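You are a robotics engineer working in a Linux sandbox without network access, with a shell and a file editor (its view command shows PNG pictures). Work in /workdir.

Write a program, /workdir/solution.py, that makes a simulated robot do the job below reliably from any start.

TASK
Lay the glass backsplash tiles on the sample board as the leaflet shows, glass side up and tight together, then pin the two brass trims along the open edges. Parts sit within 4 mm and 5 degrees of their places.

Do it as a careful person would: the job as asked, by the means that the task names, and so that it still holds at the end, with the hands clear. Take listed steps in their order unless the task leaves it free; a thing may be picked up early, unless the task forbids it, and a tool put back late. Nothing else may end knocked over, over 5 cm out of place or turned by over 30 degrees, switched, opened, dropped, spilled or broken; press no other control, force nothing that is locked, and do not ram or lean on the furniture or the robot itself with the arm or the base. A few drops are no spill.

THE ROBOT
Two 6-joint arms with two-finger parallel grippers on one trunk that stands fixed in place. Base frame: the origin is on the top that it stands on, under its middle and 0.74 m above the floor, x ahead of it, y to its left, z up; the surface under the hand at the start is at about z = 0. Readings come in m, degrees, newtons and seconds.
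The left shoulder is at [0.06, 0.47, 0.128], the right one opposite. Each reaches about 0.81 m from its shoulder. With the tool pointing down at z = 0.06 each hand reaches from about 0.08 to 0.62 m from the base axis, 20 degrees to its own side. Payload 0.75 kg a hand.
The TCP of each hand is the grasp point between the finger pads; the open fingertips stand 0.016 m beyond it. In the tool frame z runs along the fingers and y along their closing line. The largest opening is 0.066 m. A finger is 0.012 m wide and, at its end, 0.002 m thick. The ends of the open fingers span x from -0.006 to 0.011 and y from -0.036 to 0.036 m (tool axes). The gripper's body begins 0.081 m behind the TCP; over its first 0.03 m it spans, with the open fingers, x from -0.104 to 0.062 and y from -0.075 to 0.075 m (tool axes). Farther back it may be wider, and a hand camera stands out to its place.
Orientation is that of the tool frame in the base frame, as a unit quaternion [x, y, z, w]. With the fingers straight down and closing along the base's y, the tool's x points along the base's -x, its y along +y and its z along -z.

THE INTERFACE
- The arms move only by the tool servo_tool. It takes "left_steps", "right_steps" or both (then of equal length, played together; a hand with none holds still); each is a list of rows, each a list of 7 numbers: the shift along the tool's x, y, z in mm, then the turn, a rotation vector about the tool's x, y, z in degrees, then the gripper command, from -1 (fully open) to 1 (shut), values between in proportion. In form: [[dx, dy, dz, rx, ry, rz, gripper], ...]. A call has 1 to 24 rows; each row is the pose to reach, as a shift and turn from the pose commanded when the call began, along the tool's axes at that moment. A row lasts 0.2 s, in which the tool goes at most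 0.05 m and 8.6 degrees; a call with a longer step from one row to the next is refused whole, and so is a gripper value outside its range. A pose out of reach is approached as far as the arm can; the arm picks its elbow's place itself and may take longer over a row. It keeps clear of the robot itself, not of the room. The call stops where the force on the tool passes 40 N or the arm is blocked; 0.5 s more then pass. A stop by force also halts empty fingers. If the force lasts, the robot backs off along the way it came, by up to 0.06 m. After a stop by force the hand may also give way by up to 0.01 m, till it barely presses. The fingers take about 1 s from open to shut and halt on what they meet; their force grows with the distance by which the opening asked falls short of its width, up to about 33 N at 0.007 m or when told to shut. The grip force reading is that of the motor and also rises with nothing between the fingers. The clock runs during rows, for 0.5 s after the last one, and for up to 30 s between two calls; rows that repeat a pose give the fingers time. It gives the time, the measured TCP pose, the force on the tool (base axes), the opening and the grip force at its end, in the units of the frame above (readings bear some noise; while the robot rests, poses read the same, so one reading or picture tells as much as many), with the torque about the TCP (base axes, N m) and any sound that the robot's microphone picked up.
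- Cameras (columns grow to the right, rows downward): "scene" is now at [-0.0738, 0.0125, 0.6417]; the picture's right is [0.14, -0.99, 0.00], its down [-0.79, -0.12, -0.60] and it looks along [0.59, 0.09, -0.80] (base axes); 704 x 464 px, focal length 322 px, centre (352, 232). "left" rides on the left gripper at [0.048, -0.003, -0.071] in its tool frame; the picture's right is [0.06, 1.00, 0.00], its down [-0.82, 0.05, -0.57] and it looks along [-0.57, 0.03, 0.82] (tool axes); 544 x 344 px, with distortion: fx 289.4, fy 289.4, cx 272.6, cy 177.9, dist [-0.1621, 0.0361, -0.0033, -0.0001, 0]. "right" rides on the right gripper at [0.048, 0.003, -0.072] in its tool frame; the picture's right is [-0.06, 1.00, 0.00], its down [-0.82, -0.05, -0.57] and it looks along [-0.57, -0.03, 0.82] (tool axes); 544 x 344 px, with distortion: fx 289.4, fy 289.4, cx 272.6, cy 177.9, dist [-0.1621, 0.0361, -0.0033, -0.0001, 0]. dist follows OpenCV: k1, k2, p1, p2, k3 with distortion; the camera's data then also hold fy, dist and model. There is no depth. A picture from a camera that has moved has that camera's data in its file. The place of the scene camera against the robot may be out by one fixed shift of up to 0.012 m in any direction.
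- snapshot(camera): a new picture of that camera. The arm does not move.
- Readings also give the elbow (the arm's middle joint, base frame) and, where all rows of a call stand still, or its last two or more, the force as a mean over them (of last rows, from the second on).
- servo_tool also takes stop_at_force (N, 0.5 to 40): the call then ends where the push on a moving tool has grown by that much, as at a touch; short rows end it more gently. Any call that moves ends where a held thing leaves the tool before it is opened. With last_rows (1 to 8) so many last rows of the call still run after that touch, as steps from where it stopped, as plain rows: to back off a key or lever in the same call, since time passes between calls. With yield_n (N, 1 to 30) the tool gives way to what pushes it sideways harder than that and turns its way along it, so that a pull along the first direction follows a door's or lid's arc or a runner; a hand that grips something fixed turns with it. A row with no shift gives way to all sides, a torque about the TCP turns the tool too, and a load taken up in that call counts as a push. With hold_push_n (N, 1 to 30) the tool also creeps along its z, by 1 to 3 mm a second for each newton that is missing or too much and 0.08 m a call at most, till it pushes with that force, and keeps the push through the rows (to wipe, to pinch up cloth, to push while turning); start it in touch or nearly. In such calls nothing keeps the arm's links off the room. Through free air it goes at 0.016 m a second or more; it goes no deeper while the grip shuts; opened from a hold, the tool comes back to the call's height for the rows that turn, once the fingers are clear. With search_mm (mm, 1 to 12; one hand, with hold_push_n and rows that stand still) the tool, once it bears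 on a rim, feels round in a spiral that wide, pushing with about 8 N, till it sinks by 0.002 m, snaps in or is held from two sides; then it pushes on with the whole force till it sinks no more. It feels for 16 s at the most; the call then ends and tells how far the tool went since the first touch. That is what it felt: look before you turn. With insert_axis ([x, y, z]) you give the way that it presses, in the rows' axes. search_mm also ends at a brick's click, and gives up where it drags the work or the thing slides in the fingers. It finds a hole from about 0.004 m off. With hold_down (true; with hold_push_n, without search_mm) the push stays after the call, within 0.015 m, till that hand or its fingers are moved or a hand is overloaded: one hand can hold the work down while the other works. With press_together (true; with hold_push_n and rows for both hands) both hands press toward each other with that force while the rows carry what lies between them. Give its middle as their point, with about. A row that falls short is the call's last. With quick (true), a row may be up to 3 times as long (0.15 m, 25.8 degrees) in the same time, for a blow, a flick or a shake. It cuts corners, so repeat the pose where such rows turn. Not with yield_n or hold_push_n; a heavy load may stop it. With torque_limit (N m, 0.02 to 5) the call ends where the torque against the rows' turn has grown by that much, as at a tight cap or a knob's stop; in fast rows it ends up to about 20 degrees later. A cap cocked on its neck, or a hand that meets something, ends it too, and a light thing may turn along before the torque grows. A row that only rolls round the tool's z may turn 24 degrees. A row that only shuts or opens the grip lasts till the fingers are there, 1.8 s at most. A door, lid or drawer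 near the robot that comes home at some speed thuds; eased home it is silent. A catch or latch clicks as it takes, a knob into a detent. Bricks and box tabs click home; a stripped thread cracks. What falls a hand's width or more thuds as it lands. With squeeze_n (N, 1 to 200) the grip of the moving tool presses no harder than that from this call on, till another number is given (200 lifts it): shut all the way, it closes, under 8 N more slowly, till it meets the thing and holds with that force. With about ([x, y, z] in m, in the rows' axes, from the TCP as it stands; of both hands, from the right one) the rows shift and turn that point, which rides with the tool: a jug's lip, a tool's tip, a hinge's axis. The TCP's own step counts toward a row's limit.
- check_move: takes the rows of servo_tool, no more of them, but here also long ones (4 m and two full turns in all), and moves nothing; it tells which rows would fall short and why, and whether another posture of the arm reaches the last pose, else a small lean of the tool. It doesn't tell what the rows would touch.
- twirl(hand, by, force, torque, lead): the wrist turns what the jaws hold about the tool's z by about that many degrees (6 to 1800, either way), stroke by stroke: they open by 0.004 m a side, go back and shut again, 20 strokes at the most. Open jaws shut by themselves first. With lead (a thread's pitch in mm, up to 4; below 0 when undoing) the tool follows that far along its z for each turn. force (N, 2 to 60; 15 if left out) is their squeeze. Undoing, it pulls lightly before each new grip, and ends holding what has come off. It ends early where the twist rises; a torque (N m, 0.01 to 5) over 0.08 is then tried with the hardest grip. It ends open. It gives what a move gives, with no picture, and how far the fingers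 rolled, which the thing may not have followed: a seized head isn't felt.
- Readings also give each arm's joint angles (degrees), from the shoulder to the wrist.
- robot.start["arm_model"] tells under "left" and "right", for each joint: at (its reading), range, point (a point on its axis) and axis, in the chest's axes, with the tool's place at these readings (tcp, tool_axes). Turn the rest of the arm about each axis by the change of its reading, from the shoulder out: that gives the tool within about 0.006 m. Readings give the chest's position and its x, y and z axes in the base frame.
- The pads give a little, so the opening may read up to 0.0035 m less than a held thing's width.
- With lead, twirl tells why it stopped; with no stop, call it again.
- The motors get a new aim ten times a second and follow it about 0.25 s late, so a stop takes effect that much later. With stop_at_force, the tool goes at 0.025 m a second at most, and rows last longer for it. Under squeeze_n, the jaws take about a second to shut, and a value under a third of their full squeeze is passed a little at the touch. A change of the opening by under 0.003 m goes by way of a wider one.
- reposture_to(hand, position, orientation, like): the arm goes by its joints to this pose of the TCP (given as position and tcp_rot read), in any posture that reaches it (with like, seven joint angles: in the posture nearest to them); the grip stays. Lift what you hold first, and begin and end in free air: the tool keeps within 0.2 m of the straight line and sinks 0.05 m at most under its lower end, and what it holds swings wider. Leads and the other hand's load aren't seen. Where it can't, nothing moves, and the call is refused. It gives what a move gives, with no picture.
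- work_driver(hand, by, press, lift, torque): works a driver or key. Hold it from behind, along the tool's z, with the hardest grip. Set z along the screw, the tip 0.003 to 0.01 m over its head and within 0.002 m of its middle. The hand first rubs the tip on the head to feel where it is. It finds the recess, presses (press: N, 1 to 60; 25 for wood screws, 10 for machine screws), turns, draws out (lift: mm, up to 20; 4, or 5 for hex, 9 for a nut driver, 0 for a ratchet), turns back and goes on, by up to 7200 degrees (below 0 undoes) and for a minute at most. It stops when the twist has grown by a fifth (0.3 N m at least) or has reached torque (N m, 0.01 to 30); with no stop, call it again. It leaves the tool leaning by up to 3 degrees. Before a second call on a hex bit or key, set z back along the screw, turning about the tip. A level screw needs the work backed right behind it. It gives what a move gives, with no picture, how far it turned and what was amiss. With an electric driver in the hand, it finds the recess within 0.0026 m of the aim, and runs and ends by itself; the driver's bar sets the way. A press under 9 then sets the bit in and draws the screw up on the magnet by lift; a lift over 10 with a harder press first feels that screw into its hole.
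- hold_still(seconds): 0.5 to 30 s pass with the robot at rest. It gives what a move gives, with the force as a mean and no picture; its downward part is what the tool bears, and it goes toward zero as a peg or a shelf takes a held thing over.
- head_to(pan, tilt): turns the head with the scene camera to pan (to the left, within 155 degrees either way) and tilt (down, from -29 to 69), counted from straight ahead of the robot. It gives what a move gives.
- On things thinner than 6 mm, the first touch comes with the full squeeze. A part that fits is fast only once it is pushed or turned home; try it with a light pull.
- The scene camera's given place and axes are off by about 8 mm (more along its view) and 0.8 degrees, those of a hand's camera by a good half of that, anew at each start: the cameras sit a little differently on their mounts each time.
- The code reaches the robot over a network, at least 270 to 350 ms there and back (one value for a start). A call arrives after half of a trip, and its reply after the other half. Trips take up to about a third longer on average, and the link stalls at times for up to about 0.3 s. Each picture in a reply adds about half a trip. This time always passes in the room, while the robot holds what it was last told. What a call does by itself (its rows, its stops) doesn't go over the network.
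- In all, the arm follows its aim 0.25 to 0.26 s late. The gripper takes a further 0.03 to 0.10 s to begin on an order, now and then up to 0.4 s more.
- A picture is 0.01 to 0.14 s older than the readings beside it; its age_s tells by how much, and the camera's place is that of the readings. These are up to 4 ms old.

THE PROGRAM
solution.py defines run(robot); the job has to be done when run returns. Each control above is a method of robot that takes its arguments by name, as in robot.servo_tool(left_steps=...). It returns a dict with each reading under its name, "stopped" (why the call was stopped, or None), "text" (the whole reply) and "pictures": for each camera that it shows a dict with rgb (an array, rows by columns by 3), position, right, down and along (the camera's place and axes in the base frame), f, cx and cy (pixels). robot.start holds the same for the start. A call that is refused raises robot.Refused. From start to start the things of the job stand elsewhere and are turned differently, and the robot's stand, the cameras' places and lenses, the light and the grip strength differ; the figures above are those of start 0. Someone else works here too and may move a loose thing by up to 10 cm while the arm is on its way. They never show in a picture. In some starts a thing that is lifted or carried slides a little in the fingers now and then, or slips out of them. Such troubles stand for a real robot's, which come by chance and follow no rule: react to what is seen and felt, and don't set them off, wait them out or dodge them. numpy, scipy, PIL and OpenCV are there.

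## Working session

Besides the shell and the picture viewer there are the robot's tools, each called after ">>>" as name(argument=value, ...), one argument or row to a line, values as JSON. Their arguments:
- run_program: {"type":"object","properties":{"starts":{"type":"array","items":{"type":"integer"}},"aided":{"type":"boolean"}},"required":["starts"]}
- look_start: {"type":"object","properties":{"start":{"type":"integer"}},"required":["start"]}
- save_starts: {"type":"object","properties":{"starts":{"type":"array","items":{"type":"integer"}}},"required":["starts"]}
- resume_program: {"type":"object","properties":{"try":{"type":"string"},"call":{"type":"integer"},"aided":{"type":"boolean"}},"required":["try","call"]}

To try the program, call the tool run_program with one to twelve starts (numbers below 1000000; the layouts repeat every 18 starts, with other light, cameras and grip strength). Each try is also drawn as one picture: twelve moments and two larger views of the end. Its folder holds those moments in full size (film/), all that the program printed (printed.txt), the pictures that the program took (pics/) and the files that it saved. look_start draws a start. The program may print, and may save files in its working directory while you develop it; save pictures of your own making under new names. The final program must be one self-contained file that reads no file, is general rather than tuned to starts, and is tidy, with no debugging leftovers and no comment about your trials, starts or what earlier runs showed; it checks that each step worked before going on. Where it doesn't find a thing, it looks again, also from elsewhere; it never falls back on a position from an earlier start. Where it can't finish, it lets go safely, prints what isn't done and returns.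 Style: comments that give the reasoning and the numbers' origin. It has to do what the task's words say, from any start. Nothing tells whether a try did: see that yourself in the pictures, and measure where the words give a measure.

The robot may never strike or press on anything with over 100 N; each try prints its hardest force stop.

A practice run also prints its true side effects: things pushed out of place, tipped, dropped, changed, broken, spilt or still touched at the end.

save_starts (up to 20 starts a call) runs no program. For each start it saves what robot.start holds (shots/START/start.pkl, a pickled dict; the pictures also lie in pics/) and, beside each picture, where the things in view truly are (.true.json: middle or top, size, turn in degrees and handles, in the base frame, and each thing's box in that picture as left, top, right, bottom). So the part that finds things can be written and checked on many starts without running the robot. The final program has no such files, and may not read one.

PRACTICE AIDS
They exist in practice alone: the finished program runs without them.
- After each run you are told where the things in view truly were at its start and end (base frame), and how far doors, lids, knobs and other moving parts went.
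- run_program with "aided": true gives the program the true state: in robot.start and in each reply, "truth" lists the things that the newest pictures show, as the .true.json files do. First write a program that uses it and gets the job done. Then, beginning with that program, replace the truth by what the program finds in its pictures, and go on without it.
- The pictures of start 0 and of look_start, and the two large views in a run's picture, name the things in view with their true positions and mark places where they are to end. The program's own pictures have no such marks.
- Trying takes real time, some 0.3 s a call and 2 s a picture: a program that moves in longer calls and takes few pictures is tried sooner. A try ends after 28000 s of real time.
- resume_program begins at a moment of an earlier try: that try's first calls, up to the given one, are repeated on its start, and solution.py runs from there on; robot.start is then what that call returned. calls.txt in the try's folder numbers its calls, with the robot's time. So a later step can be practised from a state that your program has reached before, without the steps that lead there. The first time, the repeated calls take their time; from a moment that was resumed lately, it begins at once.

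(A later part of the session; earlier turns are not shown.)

View /workdir/v/sc0.png

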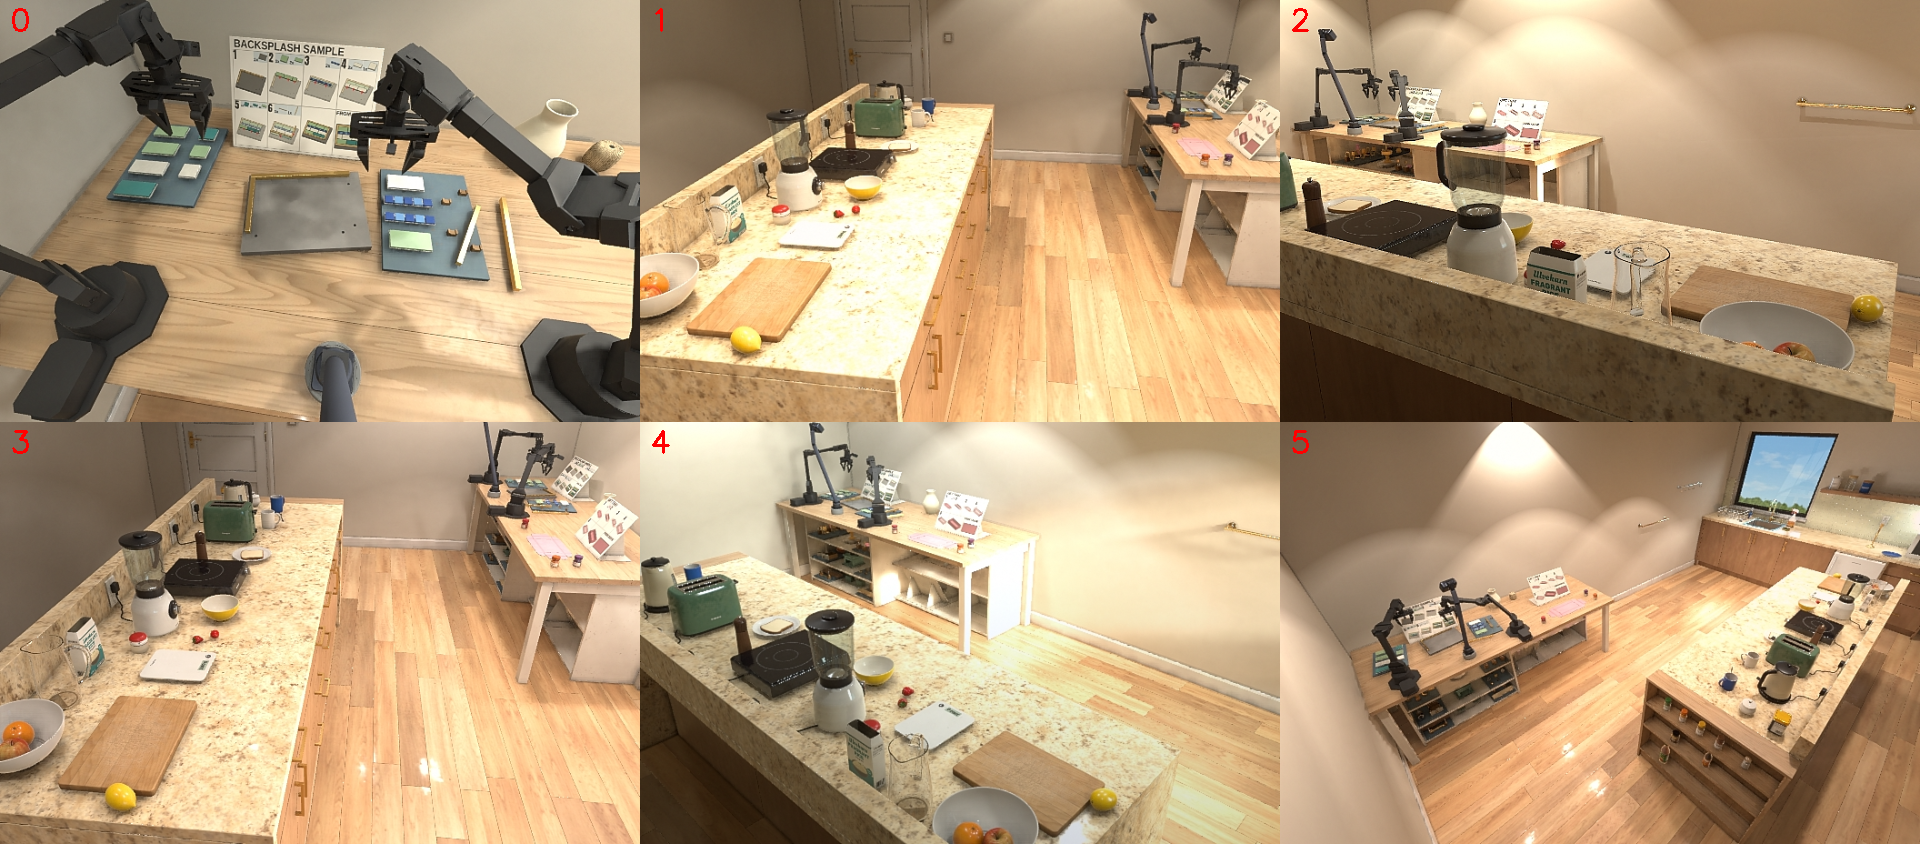

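View /workdir/v/sc1.png

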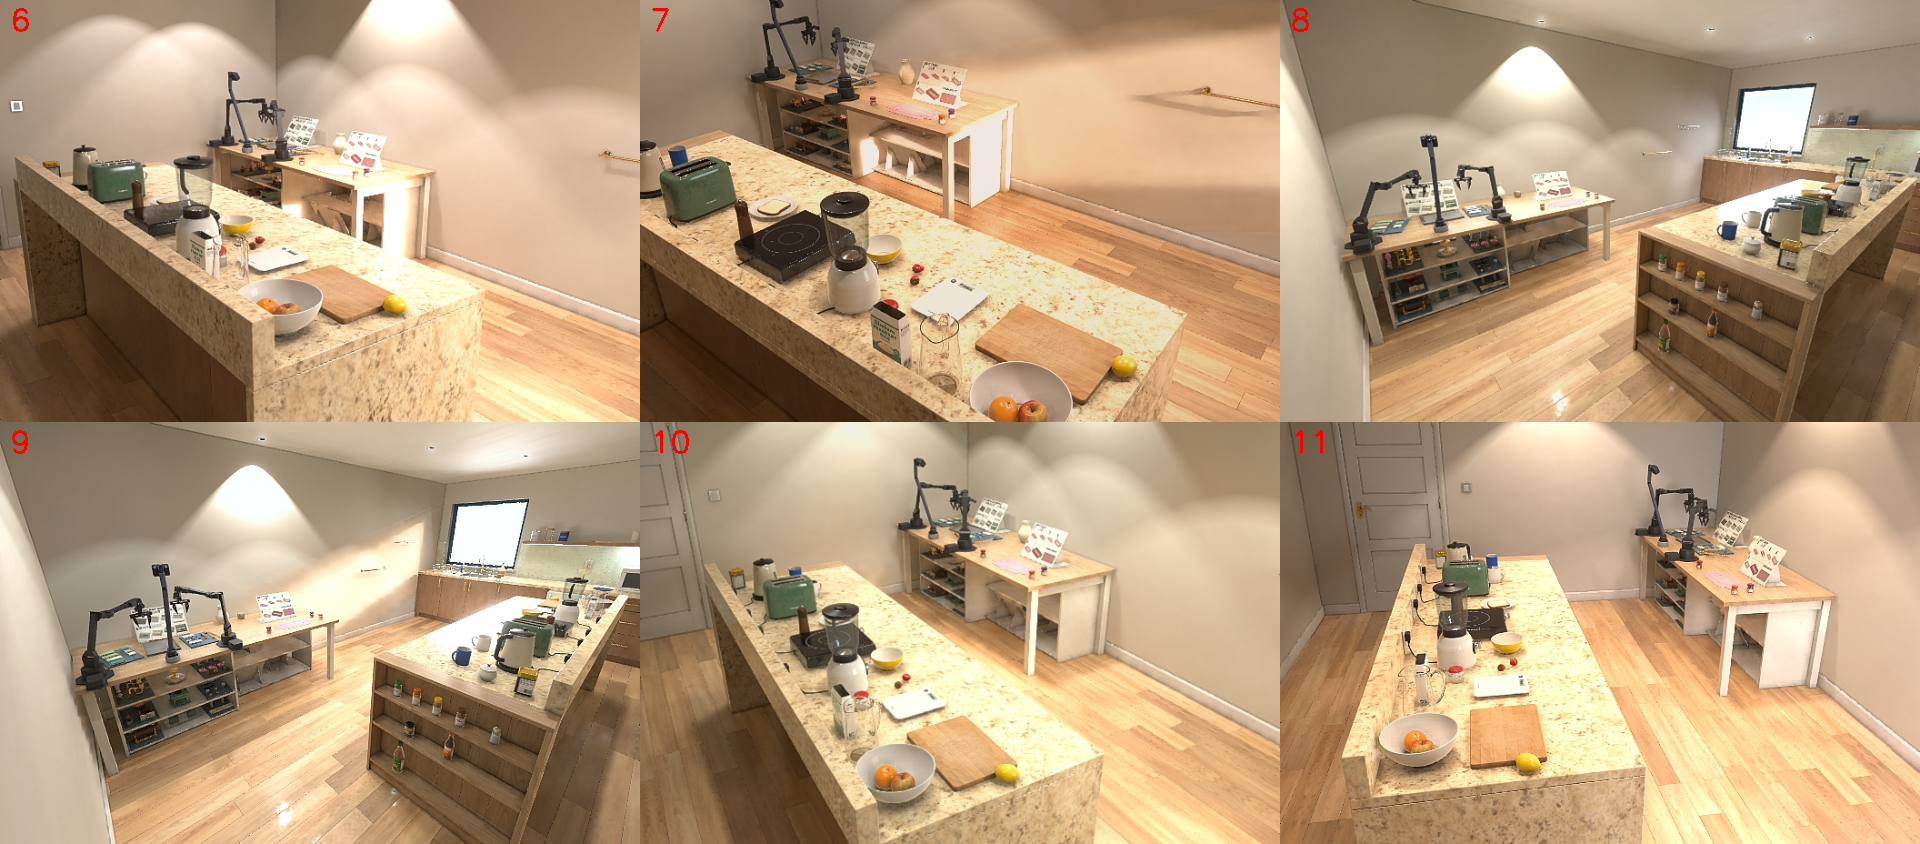

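View /workdir/v/sc2.png

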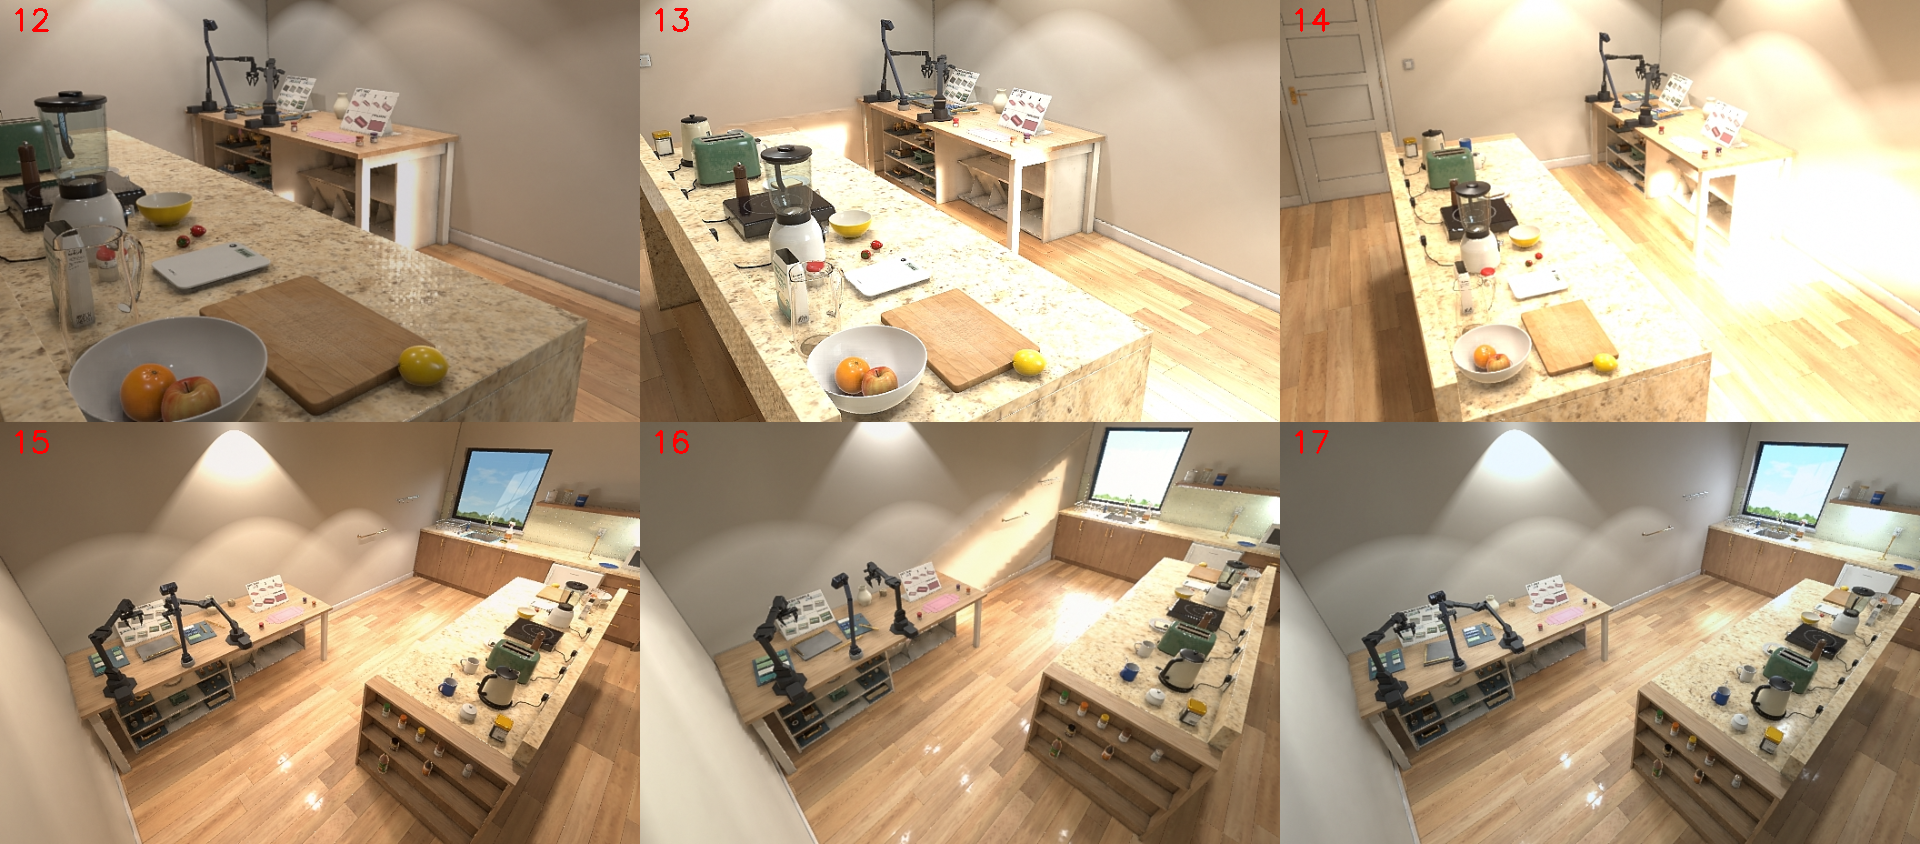

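```bash
cd /workdir; python3 -c "
import pickle, cv2, numpy as np, json
ims=[]
for s in range(18):
    th={}
    for c in ['scene','left','right']:
        for t in json.load(open(f'shots/{s}/pics/000_{c}.true.json'))['things']:
            th[(t['name'],tuple(t['centre']))]=t
    print('---',s)
    for k,t in sorted(th.items()):
        print('  ',t['name'],t['centre'],t['size'],t['yaw'],t['tilt'],t['foot_top_z'], {a:b for a,b in t.items() if a not in ('name','centre','size','yaw','tilt','foot_top_z','box')} or '')
    d=pickle.load(open(f'shots/{s}/start.pkl','rb'))
    p=d['pictures']
    im=np.hstack([p[c]['rgb'][::-1,::-1,::-1] for c in ['left','right']]).copy()
    cv2.putText(im,str(s),(10,30),0,1,(0,0,255),2)
    ims.append(im)
for k in range(3):
    cv2.imwrite(f'v/h{k}.png',np.vstack([np.hstack(ims[k*6+j*2:k*6+j*2+2]) for j in range(3)]))
"
```

```text
--- 0
   blue mosaic strip [0.367, -0.155, 0.026] [0.125, 0.025, 0.008] -88.0 0 [0.022, 0.03] 
   blue mosaic strip [0.422, -0.154, 0.026] [0.125, 0.025, 0.008] -88.0 0 [0.022, 0.03] 
   green half tile [0.524, 0.456, 0.026] [0.05, 0.05, 0.008] -88.0 0 [0.022, 0.03] 
   green tile [0.302, -0.154, 0.026] [0.1, 0.05, 0.008] -88.0 0 [0.022, 0.03] 
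   green tile [0.521, 0.576, 0.026] [0.1, 0.05, 0.008] -88.0 0 [0.022, 0.03] 
   green tile [0.601, 0.578, 0.026] [0.1, 0.05, 0.008] -88.0 0 [0.022, 0.03] 
   long brass trim [0.345, -0.397, 0.012] [0.262, 0.012, 0.023] 174.0 0 [0.0, 0.023] 
   sample board [0.367, 0.111, 0.017] [0.31, 0.245, 0.034] -79.0 0 [0.0, 0.034] 
   short brass trim [0.339, -0.294, 0.026] [0.187, 0.012, 0.023] -23.0 0 [0.014, 0.037] 
   teal half tile [0.604, 0.458, 0.026] [0.05, 0.05, 0.008] -88.0 0 [0.022, 0.03] 
   teal tile [0.361, 0.571, 0.026] [0.1, 0.05, 0.008] -88.0 0 [0.022, 0.03] 
   tile board [0.492, 0.53, 0.011] [0.24, 0.32, 0.022] -88.0 0 [0.0, 0.022] 
   trim board [0.388, -0.207, 0.015] [0.24, 0.32, 0.029] -88.0 0 [0.0, 0.029] 
   white half tile [0.444, 0.453, 0.026] [0.05, 0.05, 0.008] -88.0 0 [0.022, 0.03] 
   white tile [0.441, 0.573, 0.026] [0.1, 0.05, 0.008] -88.0 0 [0.022, 0.03] 
   white tile [0.487, -0.149, 0.026] [0.1, 0.05, 0.008] -88.0 0 [0.022, 0.03] 
--- 1
   green half tile [0.403, 0.436, 0.026] [0.05, 0.05, 0.008] -77.0 0 [0.022, 0.03] 
   green tile [0.375, 0.553, 0.026] [0.1, 0.05, 0.008] -77.0 0 [0.022, 0.03] 
   green tile [0.453, 0.571, 0.026] [0.1, 0.05, 0.008] -77.0 0 [0.022, 0.03] 
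   leaflet [0.584, 0.095, 0.133] [0.42, 0.193, 0.265] -84.0 0 [0.0, 0.265] 
   long brass trim [0.226, -0.336, 0.012] [0.262, 0.012, 0.023] -179.0 0 [0.0, 0.023] 
   round vase [0.6, -0.51, 0.095] [0.138, 0.136, 0.19] 110.0 0 [0.0, 0.19] 
   sample board [0.313, 0.116, 0.017] [0.31, 0.245, 0.034] -94.0 0 [0.0, 0.034] 
   short brass trim [0.283, -0.242, 0.028] [0.187, 0.012, 0.023] -2.0 0 [0.016, 0.039] 
   teal half tile [0.48, 0.455, 0.026] [0.05, 0.05, 0.008] -77.0 0 [0.022, 0.03] 
   tile board [0.356, 0.502, 0.011] [0.24, 0.32, 0.022] -77.0 0 [0.0, 0.022] 
   trim board [0.285, -0.192, 0.015] [0.24, 0.32, 0.029] -92.0 0 [0.0, 0.029] 
   white half tile [0.325, 0.418, 0.026] [0.05, 0.05, 0.008] -77.0 0 [0.022, 0.03] 
   white tile [0.297, 0.535, 0.026] [0.1, 0.05, 0.008] -77.0 0 [0.022, 0.03] 
--- 2
   blue mosaic strip [0.333, -0.257, 0.026] [0.125, 0.025, 0.008] -95.0 0 [0.022, 0.03] 
   blue mosaic strip [0.388, -0.262, 0.026] [0.125, 0.025, 0.008] -95.0 0 [0.022, 0.03] 
   green half tile [0.462, 0.32, 0.026] [0.05, 0.05, 0.008] -79.0 0 [0.022, 0.03] 
   green tile [0.268, -0.248, 0.026] [0.1, 0.05, 0.008] -95.0 0 [0.022, 0.03] 
   green tile [0.438, 0.438, 0.026] [0.1, 0.05, 0.008] -79.0 0 [0.022, 0.03] 
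   green tile [0.516, 0.454, 0.026] [0.1, 0.05, 0.008] -79.0 0 [0.022, 0.03] 
   leaflet [0.652, 0.001, 0.133] [0.42, 0.193, 0.265] -94.0 0 [0.0, 0.265] 
   long brass trim [0.339, -0.41, 0.028] [0.262, 0.012, 0.023] -5.0 0 [0.016, 0.039] 
   sample board [0.386, 0.012, 0.017] [0.31, 0.245, 0.034] -91.0 0 [0.0, 0.034] 
   teal half tile [0.54, 0.336, 0.026] [0.05, 0.05, 0.008] -79.0 0 [0.022, 0.03] 
   teal tile [0.281, 0.406, 0.026] [0.1, 0.05, 0.008] -79.0 0 [0.022, 0.03] 
   tile board [0.417, 0.388, 0.011] [0.24, 0.32, 0.022] -79.0 0 [0.0, 0.022] 
   trim board [0.348, -0.311, 0.015] [0.24, 0.32, 0.029] -95.0 0 [0.0, 0.029] 
   white half tile [0.383, 0.304, 0.026] [0.05, 0.05, 0.008] -79.0 0 [0.022, 0.03] 
   white tile [0.359, 0.422, 0.026] [0.1, 0.05, 0.008] -79.0 0 [0.022, 0.03] 
   white tile [0.453, -0.265, 0.026] [0.1, 0.05, 0.008] -95.0 0 [0.022, 0.03] 
--- 3
   blue mosaic strip [0.37, -0.204, 0.026] [0.125, 0.025, 0.008] -96.0 0 [0.022, 0.03] 
   blue mosaic strip [0.424, -0.21, 0.026] [0.125, 0.025, 0.008] -96.0 0 [0.022, 0.03] 
   green half tile [0.373, 0.318, 0.026] [0.05, 0.05, 0.008] -93.0 0 [0.022, 0.03] 
   green tile [0.305, -0.194, 0.026] [0.1, 0.05, 0.008] -96.0 0 [0.022, 0.03] 
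   green tile [0.379, 0.437, 0.026] [0.1, 0.05, 0.008] -93.0 0 [0.022, 0.03] 
   green tile [0.459, 0.433, 0.026] [0.1, 0.05, 0.008] -93.0 0 [0.022, 0.03] 
   long brass trim [0.333, -0.417, 0.012] [0.262, 0.012, 0.023] -2.0 180 [0.0, 0.023] 
   sample board [0.315, 0.076, 0.017] [0.31, 0.245, 0.034] -166.0 0 [0.0, 0.034] 
   short brass trim [0.271, -0.303, 0.021] [0.187, 0.012, 0.023] 162.0 4 [0.002, 0.039] 
   teal half tile [0.453, 0.314, 0.026] [0.05, 0.05, 0.008] -93.0 0 [0.022, 0.03] 
   teal tile [0.219, 0.445, 0.026] [0.1, 0.05, 0.008] -93.0 0 [0.022, 0.03] 
   tile board [0.347, 0.394, 0.011] [0.24, 0.32, 0.022] -93.0 0 [0.0, 0.022] 
   trim board [0.384, -0.258, 0.015] [0.24, 0.32, 0.029] -96.0 0 [0.0, 0.029] 
   white half tile [0.293, 0.322, 0.026] [0.05, 0.05, 0.008] -93.0 0 [0.022, 0.03] 
   white tile [0.299, 0.441, 0.026] [0.1, 0.05, 0.008] -93.0 0 [0.022, 0.03] 
   white tile [0.489, -0.214, 0.026] [0.1, 0.05, 0.008] -96.0 0 [0.022, 0.03] 
--- 4
   blue mosaic strip [0.275, -0.199, 0.026] [0.125, 0.025, 0.008] -91.0 0 [0.022, 0.03] 
   green half tile [0.404, 0.396, 0.026] [0.05, 0.05, 0.008] -81.0 0 [0.022, 0.03] 
   green tile [0.155, -0.194, 0.026] [0.1, 0.05, 0.008] -91.0 0 [0.022, 0.03] 
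   green tile [0.385, 0.514, 0.026] [0.1, 0.05, 0.008] -81.0 0 [0.022, 0.03] 
   green tile [0.464, 0.527, 0.026] [0.1, 0.05, 0.008] -81.0 0 [0.022, 0.03] 
   leaflet [0.574, 0.092, 0.133] [0.42, 0.193, 0.265] -90.0 0 [0.0, 0.265] 
   long brass trim [0.237, -0.351, 0.028] [0.262, 0.012, 0.023] -1.0 0 [0.016, 0.039] 
   sample board [0.302, 0.061, 0.017] [0.31, 0.245, 0.034] -98.0 0 [0.0, 0.034] 
   short brass trim [0.238, -0.435, 0.012] [0.187, 0.012, 0.023] -19.0 0 [0.0, 0.023] 
   teal half tile [0.483, 0.408, 0.026] [0.05, 0.05, 0.008] -81.0 0 [0.022, 0.03] 
   teal tile [0.227, 0.49, 0.026] [0.1, 0.05, 0.008] -81.0 0 [0.022, 0.03] 
   tile board [0.363, 0.465, 0.011] [0.24, 0.32, 0.022] -81.0 0 [0.0, 0.022] 
   trim board [0.239, -0.251, 0.015] [0.24, 0.32, 0.029] -91.0 0 [0.0, 0.029] 
   white half tile [0.325, 0.384, 0.026] [0.05, 0.05, 0.008] -81.0 0 [0.022, 0.03] 
   white tile [0.306, 0.502, 0.026] [0.1, 0.05, 0.008] -81.0 0 [0.022, 0.03] 
   white tile [0.34, -0.198, 0.026] [0.1, 0.05, 0.008] -91.0 0 [0.022, 0.03] 
--- 5
   blue mosaic strip [0.299, -0.212, 0.026] [0.125, 0.025, 0.008] -95.0 0 [0.022, 0.03] 
   blue mosaic strip [0.354, -0.217, 0.026] [0.125, 0.025, 0.008] -95.0 0 [0.022, 0.03] 
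   green half tile [0.403, 0.418, 0.026] [0.05, 0.05, 0.008] -100.0 0 [0.022, 0.03] 
   green tile [0.234, -0.204, 0.026] [0.1, 0.05, 0.008] -95.0 0 [0.022, 0.03] 
   green tile [0.423, 0.536, 0.026] [0.1, 0.05, 0.008] -100.0 0 [0.022, 0.03] 
   green tile [0.502, 0.522, 0.026] [0.1, 0.05, 0.008] -100.0 0 [0.022, 0.03] 
   long brass trim [0.156, -0.139, 0.012] [0.262, 0.012, 0.023] 76.0 0 [0.0, 0.023] 
   sample board [0.35, 0.096, 0.017] [0.31, 0.245, 0.034] -86.0 0 [0.0, 0.034] 
   short brass trim [0.31, -0.316, 0.028] [0.187, 0.012, 0.023] -5.0 0 [0.016, 0.039] 
   teal half tile [0.481, 0.404, 0.026] [0.05, 0.05, 0.008] -100.0 0 [0.022, 0.03] 
   teal tile [0.265, 0.563, 0.026] [0.1, 0.05, 0.008] -100.0 0 [0.022, 0.03] 
   tile board [0.386, 0.497, 0.011] [0.24, 0.32, 0.022] -100.0 0 [0.0, 0.022] 
   trim board [0.315, -0.266, 0.015] [0.24, 0.32, 0.029] -95.0 0 [0.0, 0.029] 
   white half tile [0.324, 0.431, 0.026] [0.05, 0.05, 0.008] -100.0 0 [0.022, 0.03] 
   white tile [0.344, 0.55, 0.026] [0.1, 0.05, 0.008] -100.0 0 [0.022, 0.03] 
   white tile [0.419, -0.219, 0.026] [0.1, 0.05, 0.008] -95.0 0 [0.022, 0.03] 
--- 6
   blue mosaic strip [0.326, -0.239, 0.026] [0.125, 0.025, 0.008] -89.0 0 [0.022, 0.03] 
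   blue mosaic strip [0.381, -0.238, 0.026] [0.125, 0.025, 0.008] -89.0 0 [0.022, 0.03] 
   green half tile [0.395, 0.361, 0.026] [0.05, 0.05, 0.008] -100.0 0 [0.022, 0.03] 
   green tile [0.26, -0.237, 0.026] [0.1, 0.05, 0.008] -89.0 0 [0.022, 0.03] 
   green tile [0.416, 0.479, 0.026] [0.1, 0.05, 0.008] -100.0 0 [0.022, 0.03] 
   green tile [0.495, 0.464, 0.026] [0.1, 0.05, 0.008] -100.0 0 [0.022, 0.03] 
   long brass trim [0.385, -0.459, 0.019] [0.262, 0.012, 0.023] 145.0 4 [-0.002, 0.039] 
   sample board [0.379, 0.07, 0.017] [0.31, 0.245, 0.034] -6.0 0 [0.0, 0.034] 
   short brass trim [0.347, -0.34, 0.028] [0.187, 0.012, 0.023] 1.0 0 [0.016, 0.039] 
   teal half tile [0.474, 0.346, 0.026] [0.05, 0.05, 0.008] -100.0 0 [0.022, 0.03] 
   teal tile [0.259, 0.507, 0.026] [0.1, 0.05, 0.008] -100.0 0 [0.022, 0.03] 
   tile board [0.379, 0.44, 0.011] [0.24, 0.32, 0.022] -100.0 0 [0.0, 0.022] 
   trim board [0.346, -0.29, 0.015] [0.24, 0.32, 0.029] -89.0 0 [0.0, 0.029] 
   white half tile [0.316, 0.375, 0.026] [0.05, 0.05, 0.008] -100.0 0 [0.022, 0.03] 
   white tile [0.338, 0.493, 0.026] [0.1, 0.05, 0.008] -100.0 0 [0.022, 0.03] 
   white tile [0.445, -0.234, 0.026] [0.1, 0.05, 0.008] -89.0 0 [0.022, 0.03] 
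--- 7
   blue mosaic strip [0.316, -0.188, 0.026] [0.125, 0.025, 0.008] -88.0 0 [0.022, 0.03] 
   blue mosaic strip [0.371, -0.186, 0.026] [0.125, 0.025, 0.008] -88.0 0 [0.022, 0.03] 
   green half tile [0.46, 0.344, 0.026] [0.05, 0.05, 0.008] -93.0 0 [0.022, 0.03] 
   green tile [0.251, -0.188, 0.026] [0.1, 0.05, 0.008] -88.0 0 [0.022, 0.03] 
   green tile [0.547, 0.458, 0.026] [0.1, 0.05, 0.008] -93.0 0 [0.022, 0.03] 
   leaflet [0.653, 0.038, 0.133] [0.42, 0.193, 0.265] -97.0 0 [0.0, 0.265] 
   long brass trim [0.28, -0.405, 0.019] [0.262, 0.012, 0.023] -29.0 4 [-0.002, 0.039] 
   sample board [0.305, 0.076, 0.017] [0.31, 0.245, 0.034] 9.0 0 [0.0, 0.034] 
   short brass trim [0.352, -0.311, 0.026] [0.187, 0.012, 0.023] -178.0 0 [0.014, 0.037] 
   teal half tile [0.54, 0.339, 0.026] [0.05, 0.05, 0.008] -93.0 0 [0.022, 0.03] 
   teal tile [0.308, 0.473, 0.026] [0.1, 0.05, 0.008] -93.0 0 [0.022, 0.03] 
   tile board [0.435, 0.42, 0.011] [0.24, 0.32, 0.022] -93.0 0 [0.0, 0.022] 
   trim board [0.338, -0.24, 0.015] [0.24, 0.32, 0.029] -88.0 0 [0.0, 0.029] 
   white half tile [0.38, 0.348, 0.026] [0.05, 0.05, 0.008] -93.0 0 [0.022, 0.03] 
   white tile [0.388, 0.468, 0.026] [0.1, 0.05, 0.008] -93.0 0 [0.022, 0.03] 
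   white tile [0.435, -0.181, 0.026] [0.1, 0.05, 0.008] -88.0 0 [0.022, 0.03] 
--- 8
   blue mosaic strip [0.375, -0.331, 0.026] [0.125, 0.025, 0.008] -92.0 0 [0.022, 0.03] 
   green half tile [0.328, 0.24, 0.026] [0.05, 0.05, 0.008] -105.0 0 [0.022, 0.03] 
   green tile [0.255, -0.323, 0.026] [0.1, 0.05, 0.008] -92.0 0 [0.022, 0.03] 
   green tile [0.36, 0.355, 0.026] [0.1, 0.05, 0.008] -105.0 0 [0.022, 0.03] 
   green tile [0.437, 0.334, 0.026] [0.1, 0.05, 0.008] -105.0 0 [0.022, 0.03] 
   leaflet [0.62, -0.04, 0.133] [0.42, 0.193, 0.265] -90.0 0 [0.0, 0.265] 
   long brass trim [0.268, -0.514, 0.019] [0.262, 0.012, 0.023] 25.0 4 [-0.002, 0.039] 
   round vase [0.6, -0.66, 0.095] [0.138, 0.136, 0.19] 110.0 0 [0.0, 0.19] 
   sample board [0.33, -0.065, 0.017] [0.31, 0.245, 0.034] -90.0 0 [0.0, 0.034] 
   short brass trim [0.336, -0.431, 0.028] [0.187, 0.012, 0.023] -2.0 0 [0.016, 0.039] 
   teal half tile [0.405, 0.218, 0.026] [0.05, 0.05, 0.008] -105.0 0 [0.022, 0.03] 
   teal tile [0.205, 0.398, 0.026] [0.1, 0.05, 0.008] -105.0 0 [0.022, 0.03] 
   tile board [0.319, 0.32, 0.011] [0.24, 0.32, 0.022] -105.0 0 [0.0, 0.022] 
   trim board [0.338, -0.381, 0.015] [0.24, 0.32, 0.029] -92.0 0 [0.0, 0.029] 
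   white tile [0.282, 0.377, 0.026] [0.1, 0.05, 0.008] -105.0 0 [0.022, 0.03] 
   white tile [0.44, -0.33, 0.026] [0.1, 0.05, 0.008] -92.0 0 [0.022, 0.03] 
--- 9
   blue mosaic strip [0.288, -0.242, 0.026] [0.125, 0.025, 0.008] -89.0 0 [0.022, 0.03] 
   blue mosaic strip [0.343, -0.241, 0.026] [0.125, 0.025, 0.008] -89.0 0 [0.022, 0.03] 
   green half tile [0.373, 0.236, 0.026] [0.05, 0.05, 0.008] -79.0 0 [0.022, 0.03] 
   green tile [0.223, -0.241, 0.026] [0.1, 0.05, 0.008] -89.0 0 [0.022, 0.03] 
   green tile [0.349, 0.354, 0.026] [0.1, 0.05, 0.008] -79.0 0 [0.022, 0.03] 
   green tile [0.427, 0.37, 0.026] [0.1, 0.05, 0.008] -79.0 0 [0.022, 0.03] 
   long brass trim [0.34, -0.448, 0.012] [0.262, 0.012, 0.023] 6.0 180 [0.0, 0.023] 
   sample board [0.344, 0.001, 0.017] [0.31, 0.245, 0.034] 175.0 0 [0.0, 0.034] 
   short brass trim [0.31, -0.344, 0.028] [0.187, 0.012, 0.023] 1.0 0 [0.016, 0.039] 
   teal half tile [0.451, 0.252, 0.026] [0.05, 0.05, 0.008] -79.0 0 [0.022, 0.03] 
   teal tile [0.192, 0.322, 0.026] [0.1, 0.05, 0.008] -79.0 0 [0.022, 0.03] 
   tile board [0.328, 0.304, 0.011] [0.24, 0.32, 0.022] -79.0 0 [0.0, 0.022] 
   trim board [0.309, -0.294, 0.015] [0.24, 0.32, 0.029] -89.0 0 [0.0, 0.029] 
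   white half tile [0.294, 0.221, 0.026] [0.05, 0.05, 0.008] -79.0 0 [0.022, 0.03] 
   white tile [0.27, 0.338, 0.026] [0.1, 0.05, 0.008] -79.0 0 [0.022, 0.03] 
   white tile [0.408, -0.237, 0.026] [0.1, 0.05, 0.008] -89.0 0 [0.022, 0.03] 
--- 10
   blue mosaic strip [0.35, -0.203, 0.026] [0.125, 0.025, 0.008] -90.0 0 [0.022, 0.03] 
   blue mosaic strip [0.405, -0.203, 0.026] [0.125, 0.025, 0.008] -90.0 0 [0.022, 0.03] 
   green half tile [0.459, 0.37, 0.026] [0.05, 0.05, 0.008] -88.0 0 [0.022, 0.03] 
   green tile [0.285, -0.2, 0.026] [0.1, 0.05, 0.008] -90.0 0 [0.022, 0.03] 
   green tile [0.453, 0.49, 0.026] [0.1, 0.05, 0.008] -88.0 0 [0.022, 0.03] 
   leaflet [0.672, 0.045, 0.133] [0.42, 0.193, 0.265] -89.0 0 [0.0, 0.265] 
   long brass trim [0.195, -0.13, 0.012] [0.262, 0.012, 0.023] 74.0 0 [0.0, 0.023] 
   sample board [0.409, 0.051, 0.017] [0.31, 0.245, 0.034] -86.0 0 [0.0, 0.034] 
   short brass trim [0.302, -0.393, 0.012] [0.187, 0.012, 0.023] -5.0 0 [0.0, 0.023] 
   teal half tile [0.538, 0.374, 0.026] [0.05, 0.05, 0.008] -88.0 0 [0.022, 0.03] 
   tile board [0.425, 0.444, 0.011] [0.24, 0.32, 0.022] -88.0 0 [0.0, 0.022] 
   trim board [0.37, -0.255, 0.015] [0.24, 0.32, 0.029] -90.0 0 [0.0, 0.029] 
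   white half tile [0.379, 0.367, 0.026] [0.05, 0.05, 0.008] -88.0 0 [0.022, 0.03] 
   white tile [0.47, -0.2, 0.026] [0.1, 0.05, 0.008] -90.0 0 [0.022, 0.03] 
--- 11
   blue mosaic strip [0.354, -0.221, 0.026] [0.125, 0.025, 0.008] -92.0 0 [0.022, 0.03] 
   blue mosaic strip [0.409, -0.223, 0.026] [0.125, 0.025, 0.008] -92.0 0 [0.022, 0.03] 
   green half tile [0.412, 0.364, 0.026] [0.05, 0.05, 0.008] -79.0 0 [0.022, 0.03] 
   green tile [0.289, -0.216, 0.026] [0.1, 0.05, 0.008] -92.0 0 [0.022, 0.03] 
   green tile [0.389, 0.482, 0.026] [0.1, 0.05, 0.008] -79.0 0 [0.022, 0.03] 
   leaflet [0.666, 0.012, 0.133] [0.42, 0.193, 0.265] -87.0 0 [0.0, 0.265] 
   long brass trim [0.311, -0.433, 0.019] [0.262, 0.012, 0.023] -30.0 4 [-0.002, 0.039] 
   sample board [0.322, 0.055, 0.017] [0.31, 0.245, 0.034] -85.0 0 [0.0, 0.034] 
   short brass trim [0.371, -0.324, 0.028] [0.187, 0.012, 0.023] -2.0 0 [0.016, 0.039] 
   teal half tile [0.49, 0.38, 0.026] [0.05, 0.05, 0.008] -79.0 0 [0.022, 0.03] 
   teal tile [0.232, 0.451, 0.026] [0.1, 0.05, 0.008] -79.0 0 [0.022, 0.03] 
   tile board [0.368, 0.432, 0.011] [0.24, 0.32, 0.022] -79.0 0 [0.0, 0.022] 
   trim board [0.372, -0.274, 0.015] [0.24, 0.32, 0.029] -92.0 0 [0.0, 0.029] 
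   white half tile [0.333, 0.349, 0.026] [0.05, 0.05, 0.008] -79.0 0 [0.022, 0.03] 
   white tile [0.31, 0.467, 0.026] [0.1, 0.05, 0.008] -79.0 0 [0.022, 0.03] 
   white tile [0.474, -0.223, 0.026] [0.1, 0.05, 0.008] -92.0 0 [0.022, 0.03] 
--- 12
   blue mosaic strip [0.318, -0.209, 0.026] [0.125, 0.025, 0.008] -93.0 0 [0.022, 0.03] 
   blue mosaic strip [0.373, -0.212, 0.026] [0.125, 0.025, 0.008] -93.0 0 [0.022, 0.03] 
   green half tile [0.389, 0.328, 0.026] [0.05, 0.05, 0.008] -85.0 0 [0.022, 0.03] 
   green tile [0.379, 0.447, 0.026] [0.1, 0.05, 0.008] -85.0 0 [0.022, 0.03] 
   green tile [0.459, 0.454, 0.026] [0.1, 0.05, 0.008] -85.0 0 [0.022, 0.03] 
   leaflet [0.668, 0.071, 0.133] [0.42, 0.193, 0.265] -91.0 0 [0.0, 0.265] 
   long brass trim [0.375, -0.435, 0.019] [0.262, 0.012, 0.023] -144.0 4 [-0.002, 0.039] 
   sample board [0.302, 0.107, 0.017] [0.31, 0.245, 0.034] -4.0 0 [0.0, 0.034] 
   short brass trim [0.332, -0.312, 0.028] [0.187, 0.012, 0.023] -3.0 0 [0.016, 0.039] 
   teal half tile [0.469, 0.334, 0.026] [0.05, 0.05, 0.008] -85.0 0 [0.022, 0.03] 
   tile board [0.353, 0.4, 0.011] [0.24, 0.32, 0.022] -85.0 0 [0.0, 0.022] 
   trim board [0.335, -0.262, 0.015] [0.24, 0.32, 0.029] -93.0 0 [0.0, 0.029] 
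   white half tile [0.309, 0.321, 0.026] [0.05, 0.05, 0.008] -85.0 0 [0.022, 0.03] 
   white tile [0.299, 0.44, 0.026] [0.1, 0.05, 0.008] -85.0 0 [0.022, 0.03] 
   white tile [0.438, -0.212, 0.026] [0.1, 0.05, 0.008] -93.0 0 [0.022, 0.03] 
--- 13
   blue mosaic strip [0.293, -0.233, 0.026] [0.125, 0.025, 0.008] -81.0 0 [0.022, 0.03] 
   blue mosaic strip [0.348, -0.225, 0.026] [0.125, 0.025, 0.008] -81.0 0 [0.022, 0.03] 
   green half tile [0.36, 0.358, 0.026] [0.05, 0.05, 0.008] -96.0 0 [0.022, 0.03] 
   green tile [0.371, 0.477, 0.026] [0.1, 0.05, 0.008] -96.0 0 [0.022, 0.03] 
   green tile [0.451, 0.469, 0.026] [0.1, 0.05, 0.008] -96.0 0 [0.022, 0.03] 
   leaflet [0.623, 0.043, 0.133] [0.42, 0.193, 0.265] -93.0 0 [0.0, 0.265] 
   long brass trim [0.336, -0.38, 0.028] [0.262, 0.012, 0.023] 9.0 0 [0.016, 0.039] 
   sample board [0.288, 0.045, 0.017] [0.31, 0.245, 0.034] 88.0 0 [0.0, 0.034] 
   short brass trim [0.342, -0.461, 0.012] [0.187, 0.012, 0.023] 153.0 0 [0.0, 0.023] 
   teal half tile [0.439, 0.35, 0.026] [0.05, 0.05, 0.008] -96.0 0 [0.022, 0.03] 
   tile board [0.337, 0.435, 0.011] [0.24, 0.32, 0.022] -96.0 0 [0.0, 0.022] 
   trim board [0.321, -0.281, 0.015] [0.24, 0.32, 0.029] -81.0 0 [0.0, 0.029] 
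   white half tile [0.28, 0.365, 0.026] [0.05, 0.05, 0.008] -96.0 0 [0.022, 0.03] 
   white tile [0.292, 0.485, 0.026] [0.1, 0.05, 0.008] -96.0 0 [0.022, 0.03] 
   white tile [0.412, -0.212, 0.026] [0.1, 0.05, 0.008] -81.0 0 [0.022, 0.03] 
--- 14
   blue mosaic strip [0.301, -0.215, 0.026] [0.125, 0.025, 0.008] -78.0 0 [0.022, 0.03] 
   blue mosaic strip [0.355, -0.204, 0.026] [0.125, 0.025, 0.008] -78.0 0 [0.022, 0.03] 
   green half tile [0.468, 0.338, 0.026] [0.05, 0.05, 0.008] -92.0 0 [0.022, 0.03] 
   green tile [0.237, -0.227, 0.026] [0.1, 0.05, 0.008] -78.0 0 [0.022, 0.03] 
   green tile [0.473, 0.458, 0.026] [0.1, 0.05, 0.008] -92.0 0 [0.022, 0.03] 
   green tile [0.553, 0.454, 0.026] [0.1, 0.05, 0.008] -92.0 0 [0.022, 0.03] 
   long brass trim [0.353, -0.36, 0.028] [0.262, 0.012, 0.023] 12.0 0 [0.016, 0.039] 
   sample board [0.251, 0.063, 0.017] [0.31, 0.245, 0.034] -166.0 0 [0.0, 0.034] 
   short brass trim [0.343, -0.311, 0.028] [0.187, 0.012, 0.023] 12.0 0 [0.016, 0.039] 
   teal half tile [0.548, 0.335, 0.026] [0.05, 0.05, 0.008] -92.0 0 [0.022, 0.03] 
   teal tile [0.313, 0.465, 0.026] [0.1, 0.05, 0.008] -92.0 0 [0.022, 0.03] 
   tile board [0.441, 0.414, 0.011] [0.24, 0.32, 0.022] -92.0 0 [0.0, 0.022] 
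   trim board [0.332, -0.262, 0.015] [0.24, 0.32, 0.029] -78.0 0 [0.0, 0.029] 
   white half tile [0.388, 0.341, 0.026] [0.05, 0.05, 0.008] -92.0 0 [0.022, 0.03] 
   white tile [0.393, 0.461, 0.026] [0.1, 0.05, 0.008] -92.0 0 [0.022, 0.03] 
   white tile [0.418, -0.187, 0.026] [0.1, 0.05, 0.008] -78.0 0 [0.022, 0.03] 
--- 15
   blue mosaic strip [0.373, -0.188, 0.026] [0.125, 0.025, 0.008] -94.0 0 [0.022, 0.03] 
   blue mosaic strip [0.428, -0.192, 0.026] [0.125, 0.025, 0.008] -94.0 0 [0.022, 0.03] 
   green half tile [0.493, 0.39, 0.026] [0.05, 0.05, 0.008] -90.0 0 [0.022, 0.03] 
   green tile [0.309, -0.18, 0.026] [0.1, 0.05, 0.008] -94.0 0 [0.022, 0.03] 
   green tile [0.493, 0.51, 0.026] [0.1, 0.05, 0.008] -90.0 0 [0.022, 0.03] 
   green tile [0.573, 0.51, 0.026] [0.1, 0.05, 0.008] -90.0 0 [0.022, 0.03] 
   leaflet [0.67, 0.11, 0.133] [0.42, 0.193, 0.265] -90.0 0 [0.0, 0.265] 
   long brass trim [0.408, -0.414, 0.014] [0.262, 0.012, 0.023] -160.0 3 [-0.001, 0.029] 
   sample board [0.371, 0.106, 0.017] [0.31, 0.245, 0.034] 90.0 0 [0.0, 0.034] 
   short brass trim [0.386, -0.291, 0.028] [0.187, 0.012, 0.023] -4.0 0 [0.016, 0.039] 
   teal half tile [0.573, 0.39, 0.026] [0.05, 0.05, 0.008] -90.0 0 [0.022, 0.03] 
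   teal tile [0.333, 0.511, 0.026] [0.1, 0.05, 0.008] -90.0 0 [0.022, 0.03] 
   trim board [0.389, -0.242, 0.015] [0.24, 0.32, 0.029] -94.0 0 [0.0, 0.029] 
   white half tile [0.413, 0.391, 0.026] [0.05, 0.05, 0.008] -90.0 0 [0.022, 0.03] 
   white tile [0.413, 0.511, 0.026] [0.1, 0.05, 0.008] -90.0 0 [0.022, 0.03] 
   white tile [0.493, -0.194, 0.026] [0.1, 0.05, 0.008] -94.0 0 [0.022, 0.03] 
--- 16
   blue mosaic strip [0.367, -0.136, 0.026] [0.125, 0.025, 0.008] -99.0 0 [0.022, 0.03] 
   blue mosaic strip [0.421, -0.144, 0.026] [0.125, 0.025, 0.008] -99.0 0 [0.022, 0.03] 
   green half tile [0.34, 0.412, 0.026] [0.05, 0.05, 0.008] -99.0 0 [0.022, 0.03] 
   green tile [0.303, -0.123, 0.026] [0.1, 0.05, 0.008] -99.0 0 [0.022, 0.03] 
   green tile [0.359, 0.531, 0.026] [0.1, 0.05, 0.008] -99.0 0 [0.022, 0.03] 
   green tile [0.438, 0.518, 0.026] [0.1, 0.05, 0.008] -99.0 0 [0.022, 0.03] 
   long brass trim [0.17, -0.029, 0.012] [0.262, 0.012, 0.023] -86.0 0 [0.0, 0.023] 
   round vase [0.65, -0.46, 0.095] [0.138, 0.136, 0.19] 110.0 0 [0.0, 0.19] 
   sample board [0.347, 0.159, 0.017] [0.31, 0.245, 0.034] -86.0 0 [0.0, 0.034] 
   short brass trim [0.242, -0.255, 0.02] [0.187, 0.012, 0.023] 29.0 6 [0.001, 0.039] 
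   teal half tile [0.419, 0.4, 0.026] [0.05, 0.05, 0.008] -99.0 0 [0.022, 0.03] 
   teal tile [0.201, 0.556, 0.026] [0.1, 0.05, 0.008] -99.0 0 [0.022, 0.03] 
   tile board [0.322, 0.491, 0.011] [0.24, 0.32, 0.022] -99.0 0 [0.0, 0.022] 
   white half tile [0.261, 0.425, 0.026] [0.05, 0.05, 0.008] -99.0 0 [0.022, 0.03] 
   white tile [0.28, 0.544, 0.026] [0.1, 0.05, 0.008] -99.0 0 [0.022, 0.03] 
   white tile [0.486, -0.151, 0.026] [0.1, 0.05, 0.008] -99.0 0 [0.022, 0.03] 
--- 17
   blue mosaic strip [0.347, -0.233, 0.026] [0.125, 0.025, 0.008] -99.0 0 [0.022, 0.03] 
   blue mosaic strip [0.401, -0.242, 0.026] [0.125, 0.025, 0.008] -99.0 0 [0.022, 0.03] 
   green half tile [0.456, 0.368, 0.026] [0.05, 0.05, 0.008] -95.0 0 [0.022, 0.03] 
   green tile [0.283, -0.221, 0.026] [0.1, 0.05, 0.008] -99.0 0 [0.022, 0.03] 
   green tile [0.466, 0.487, 0.026] [0.1, 0.05, 0.008] -95.0 0 [0.022, 0.03] 
   green tile [0.546, 0.48, 0.026] [0.1, 0.05, 0.008] -95.0 0 [0.022, 0.03] 
   long brass trim [0.384, -0.443, 0.019] [0.262, 0.012, 0.023] -154.0 4 [-0.002, 0.039] 
   sample board [0.31, 0.061, 0.017] [0.31, 0.245, 0.034] -16.0 0 [0.0, 0.034] 
   short brass trim [0.351, -0.337, 0.028] [0.187, 0.012, 0.023] -9.0 0 [0.016, 0.039] 
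   teal half tile [0.535, 0.361, 0.026] [0.05, 0.05, 0.008] -95.0 0 [0.022, 0.03] 
   teal tile [0.307, 0.501, 0.026] [0.1, 0.05, 0.008] -95.0 0 [0.022, 0.03] 
   tile board [0.432, 0.445, 0.011] [0.24, 0.32, 0.022] -95.0 0 [0.0, 0.022] 
   trim board [0.359, -0.288, 0.015] [0.24, 0.32, 0.029] -99.0 0 [0.0, 0.029] 
   white half tile [0.376, 0.375, 0.026] [0.05, 0.05, 0.008] -95.0 0 [0.022, 0.03] 
   white tile [0.386, 0.494, 0.026] [0.1, 0.05, 0.008] -95.0 0 [0.022, 0.03] 
   white tile [0.466, -0.248, 0.026] [0.1, 0.05, 0.008] -99.0 0 [0.022, 0.03] 
```

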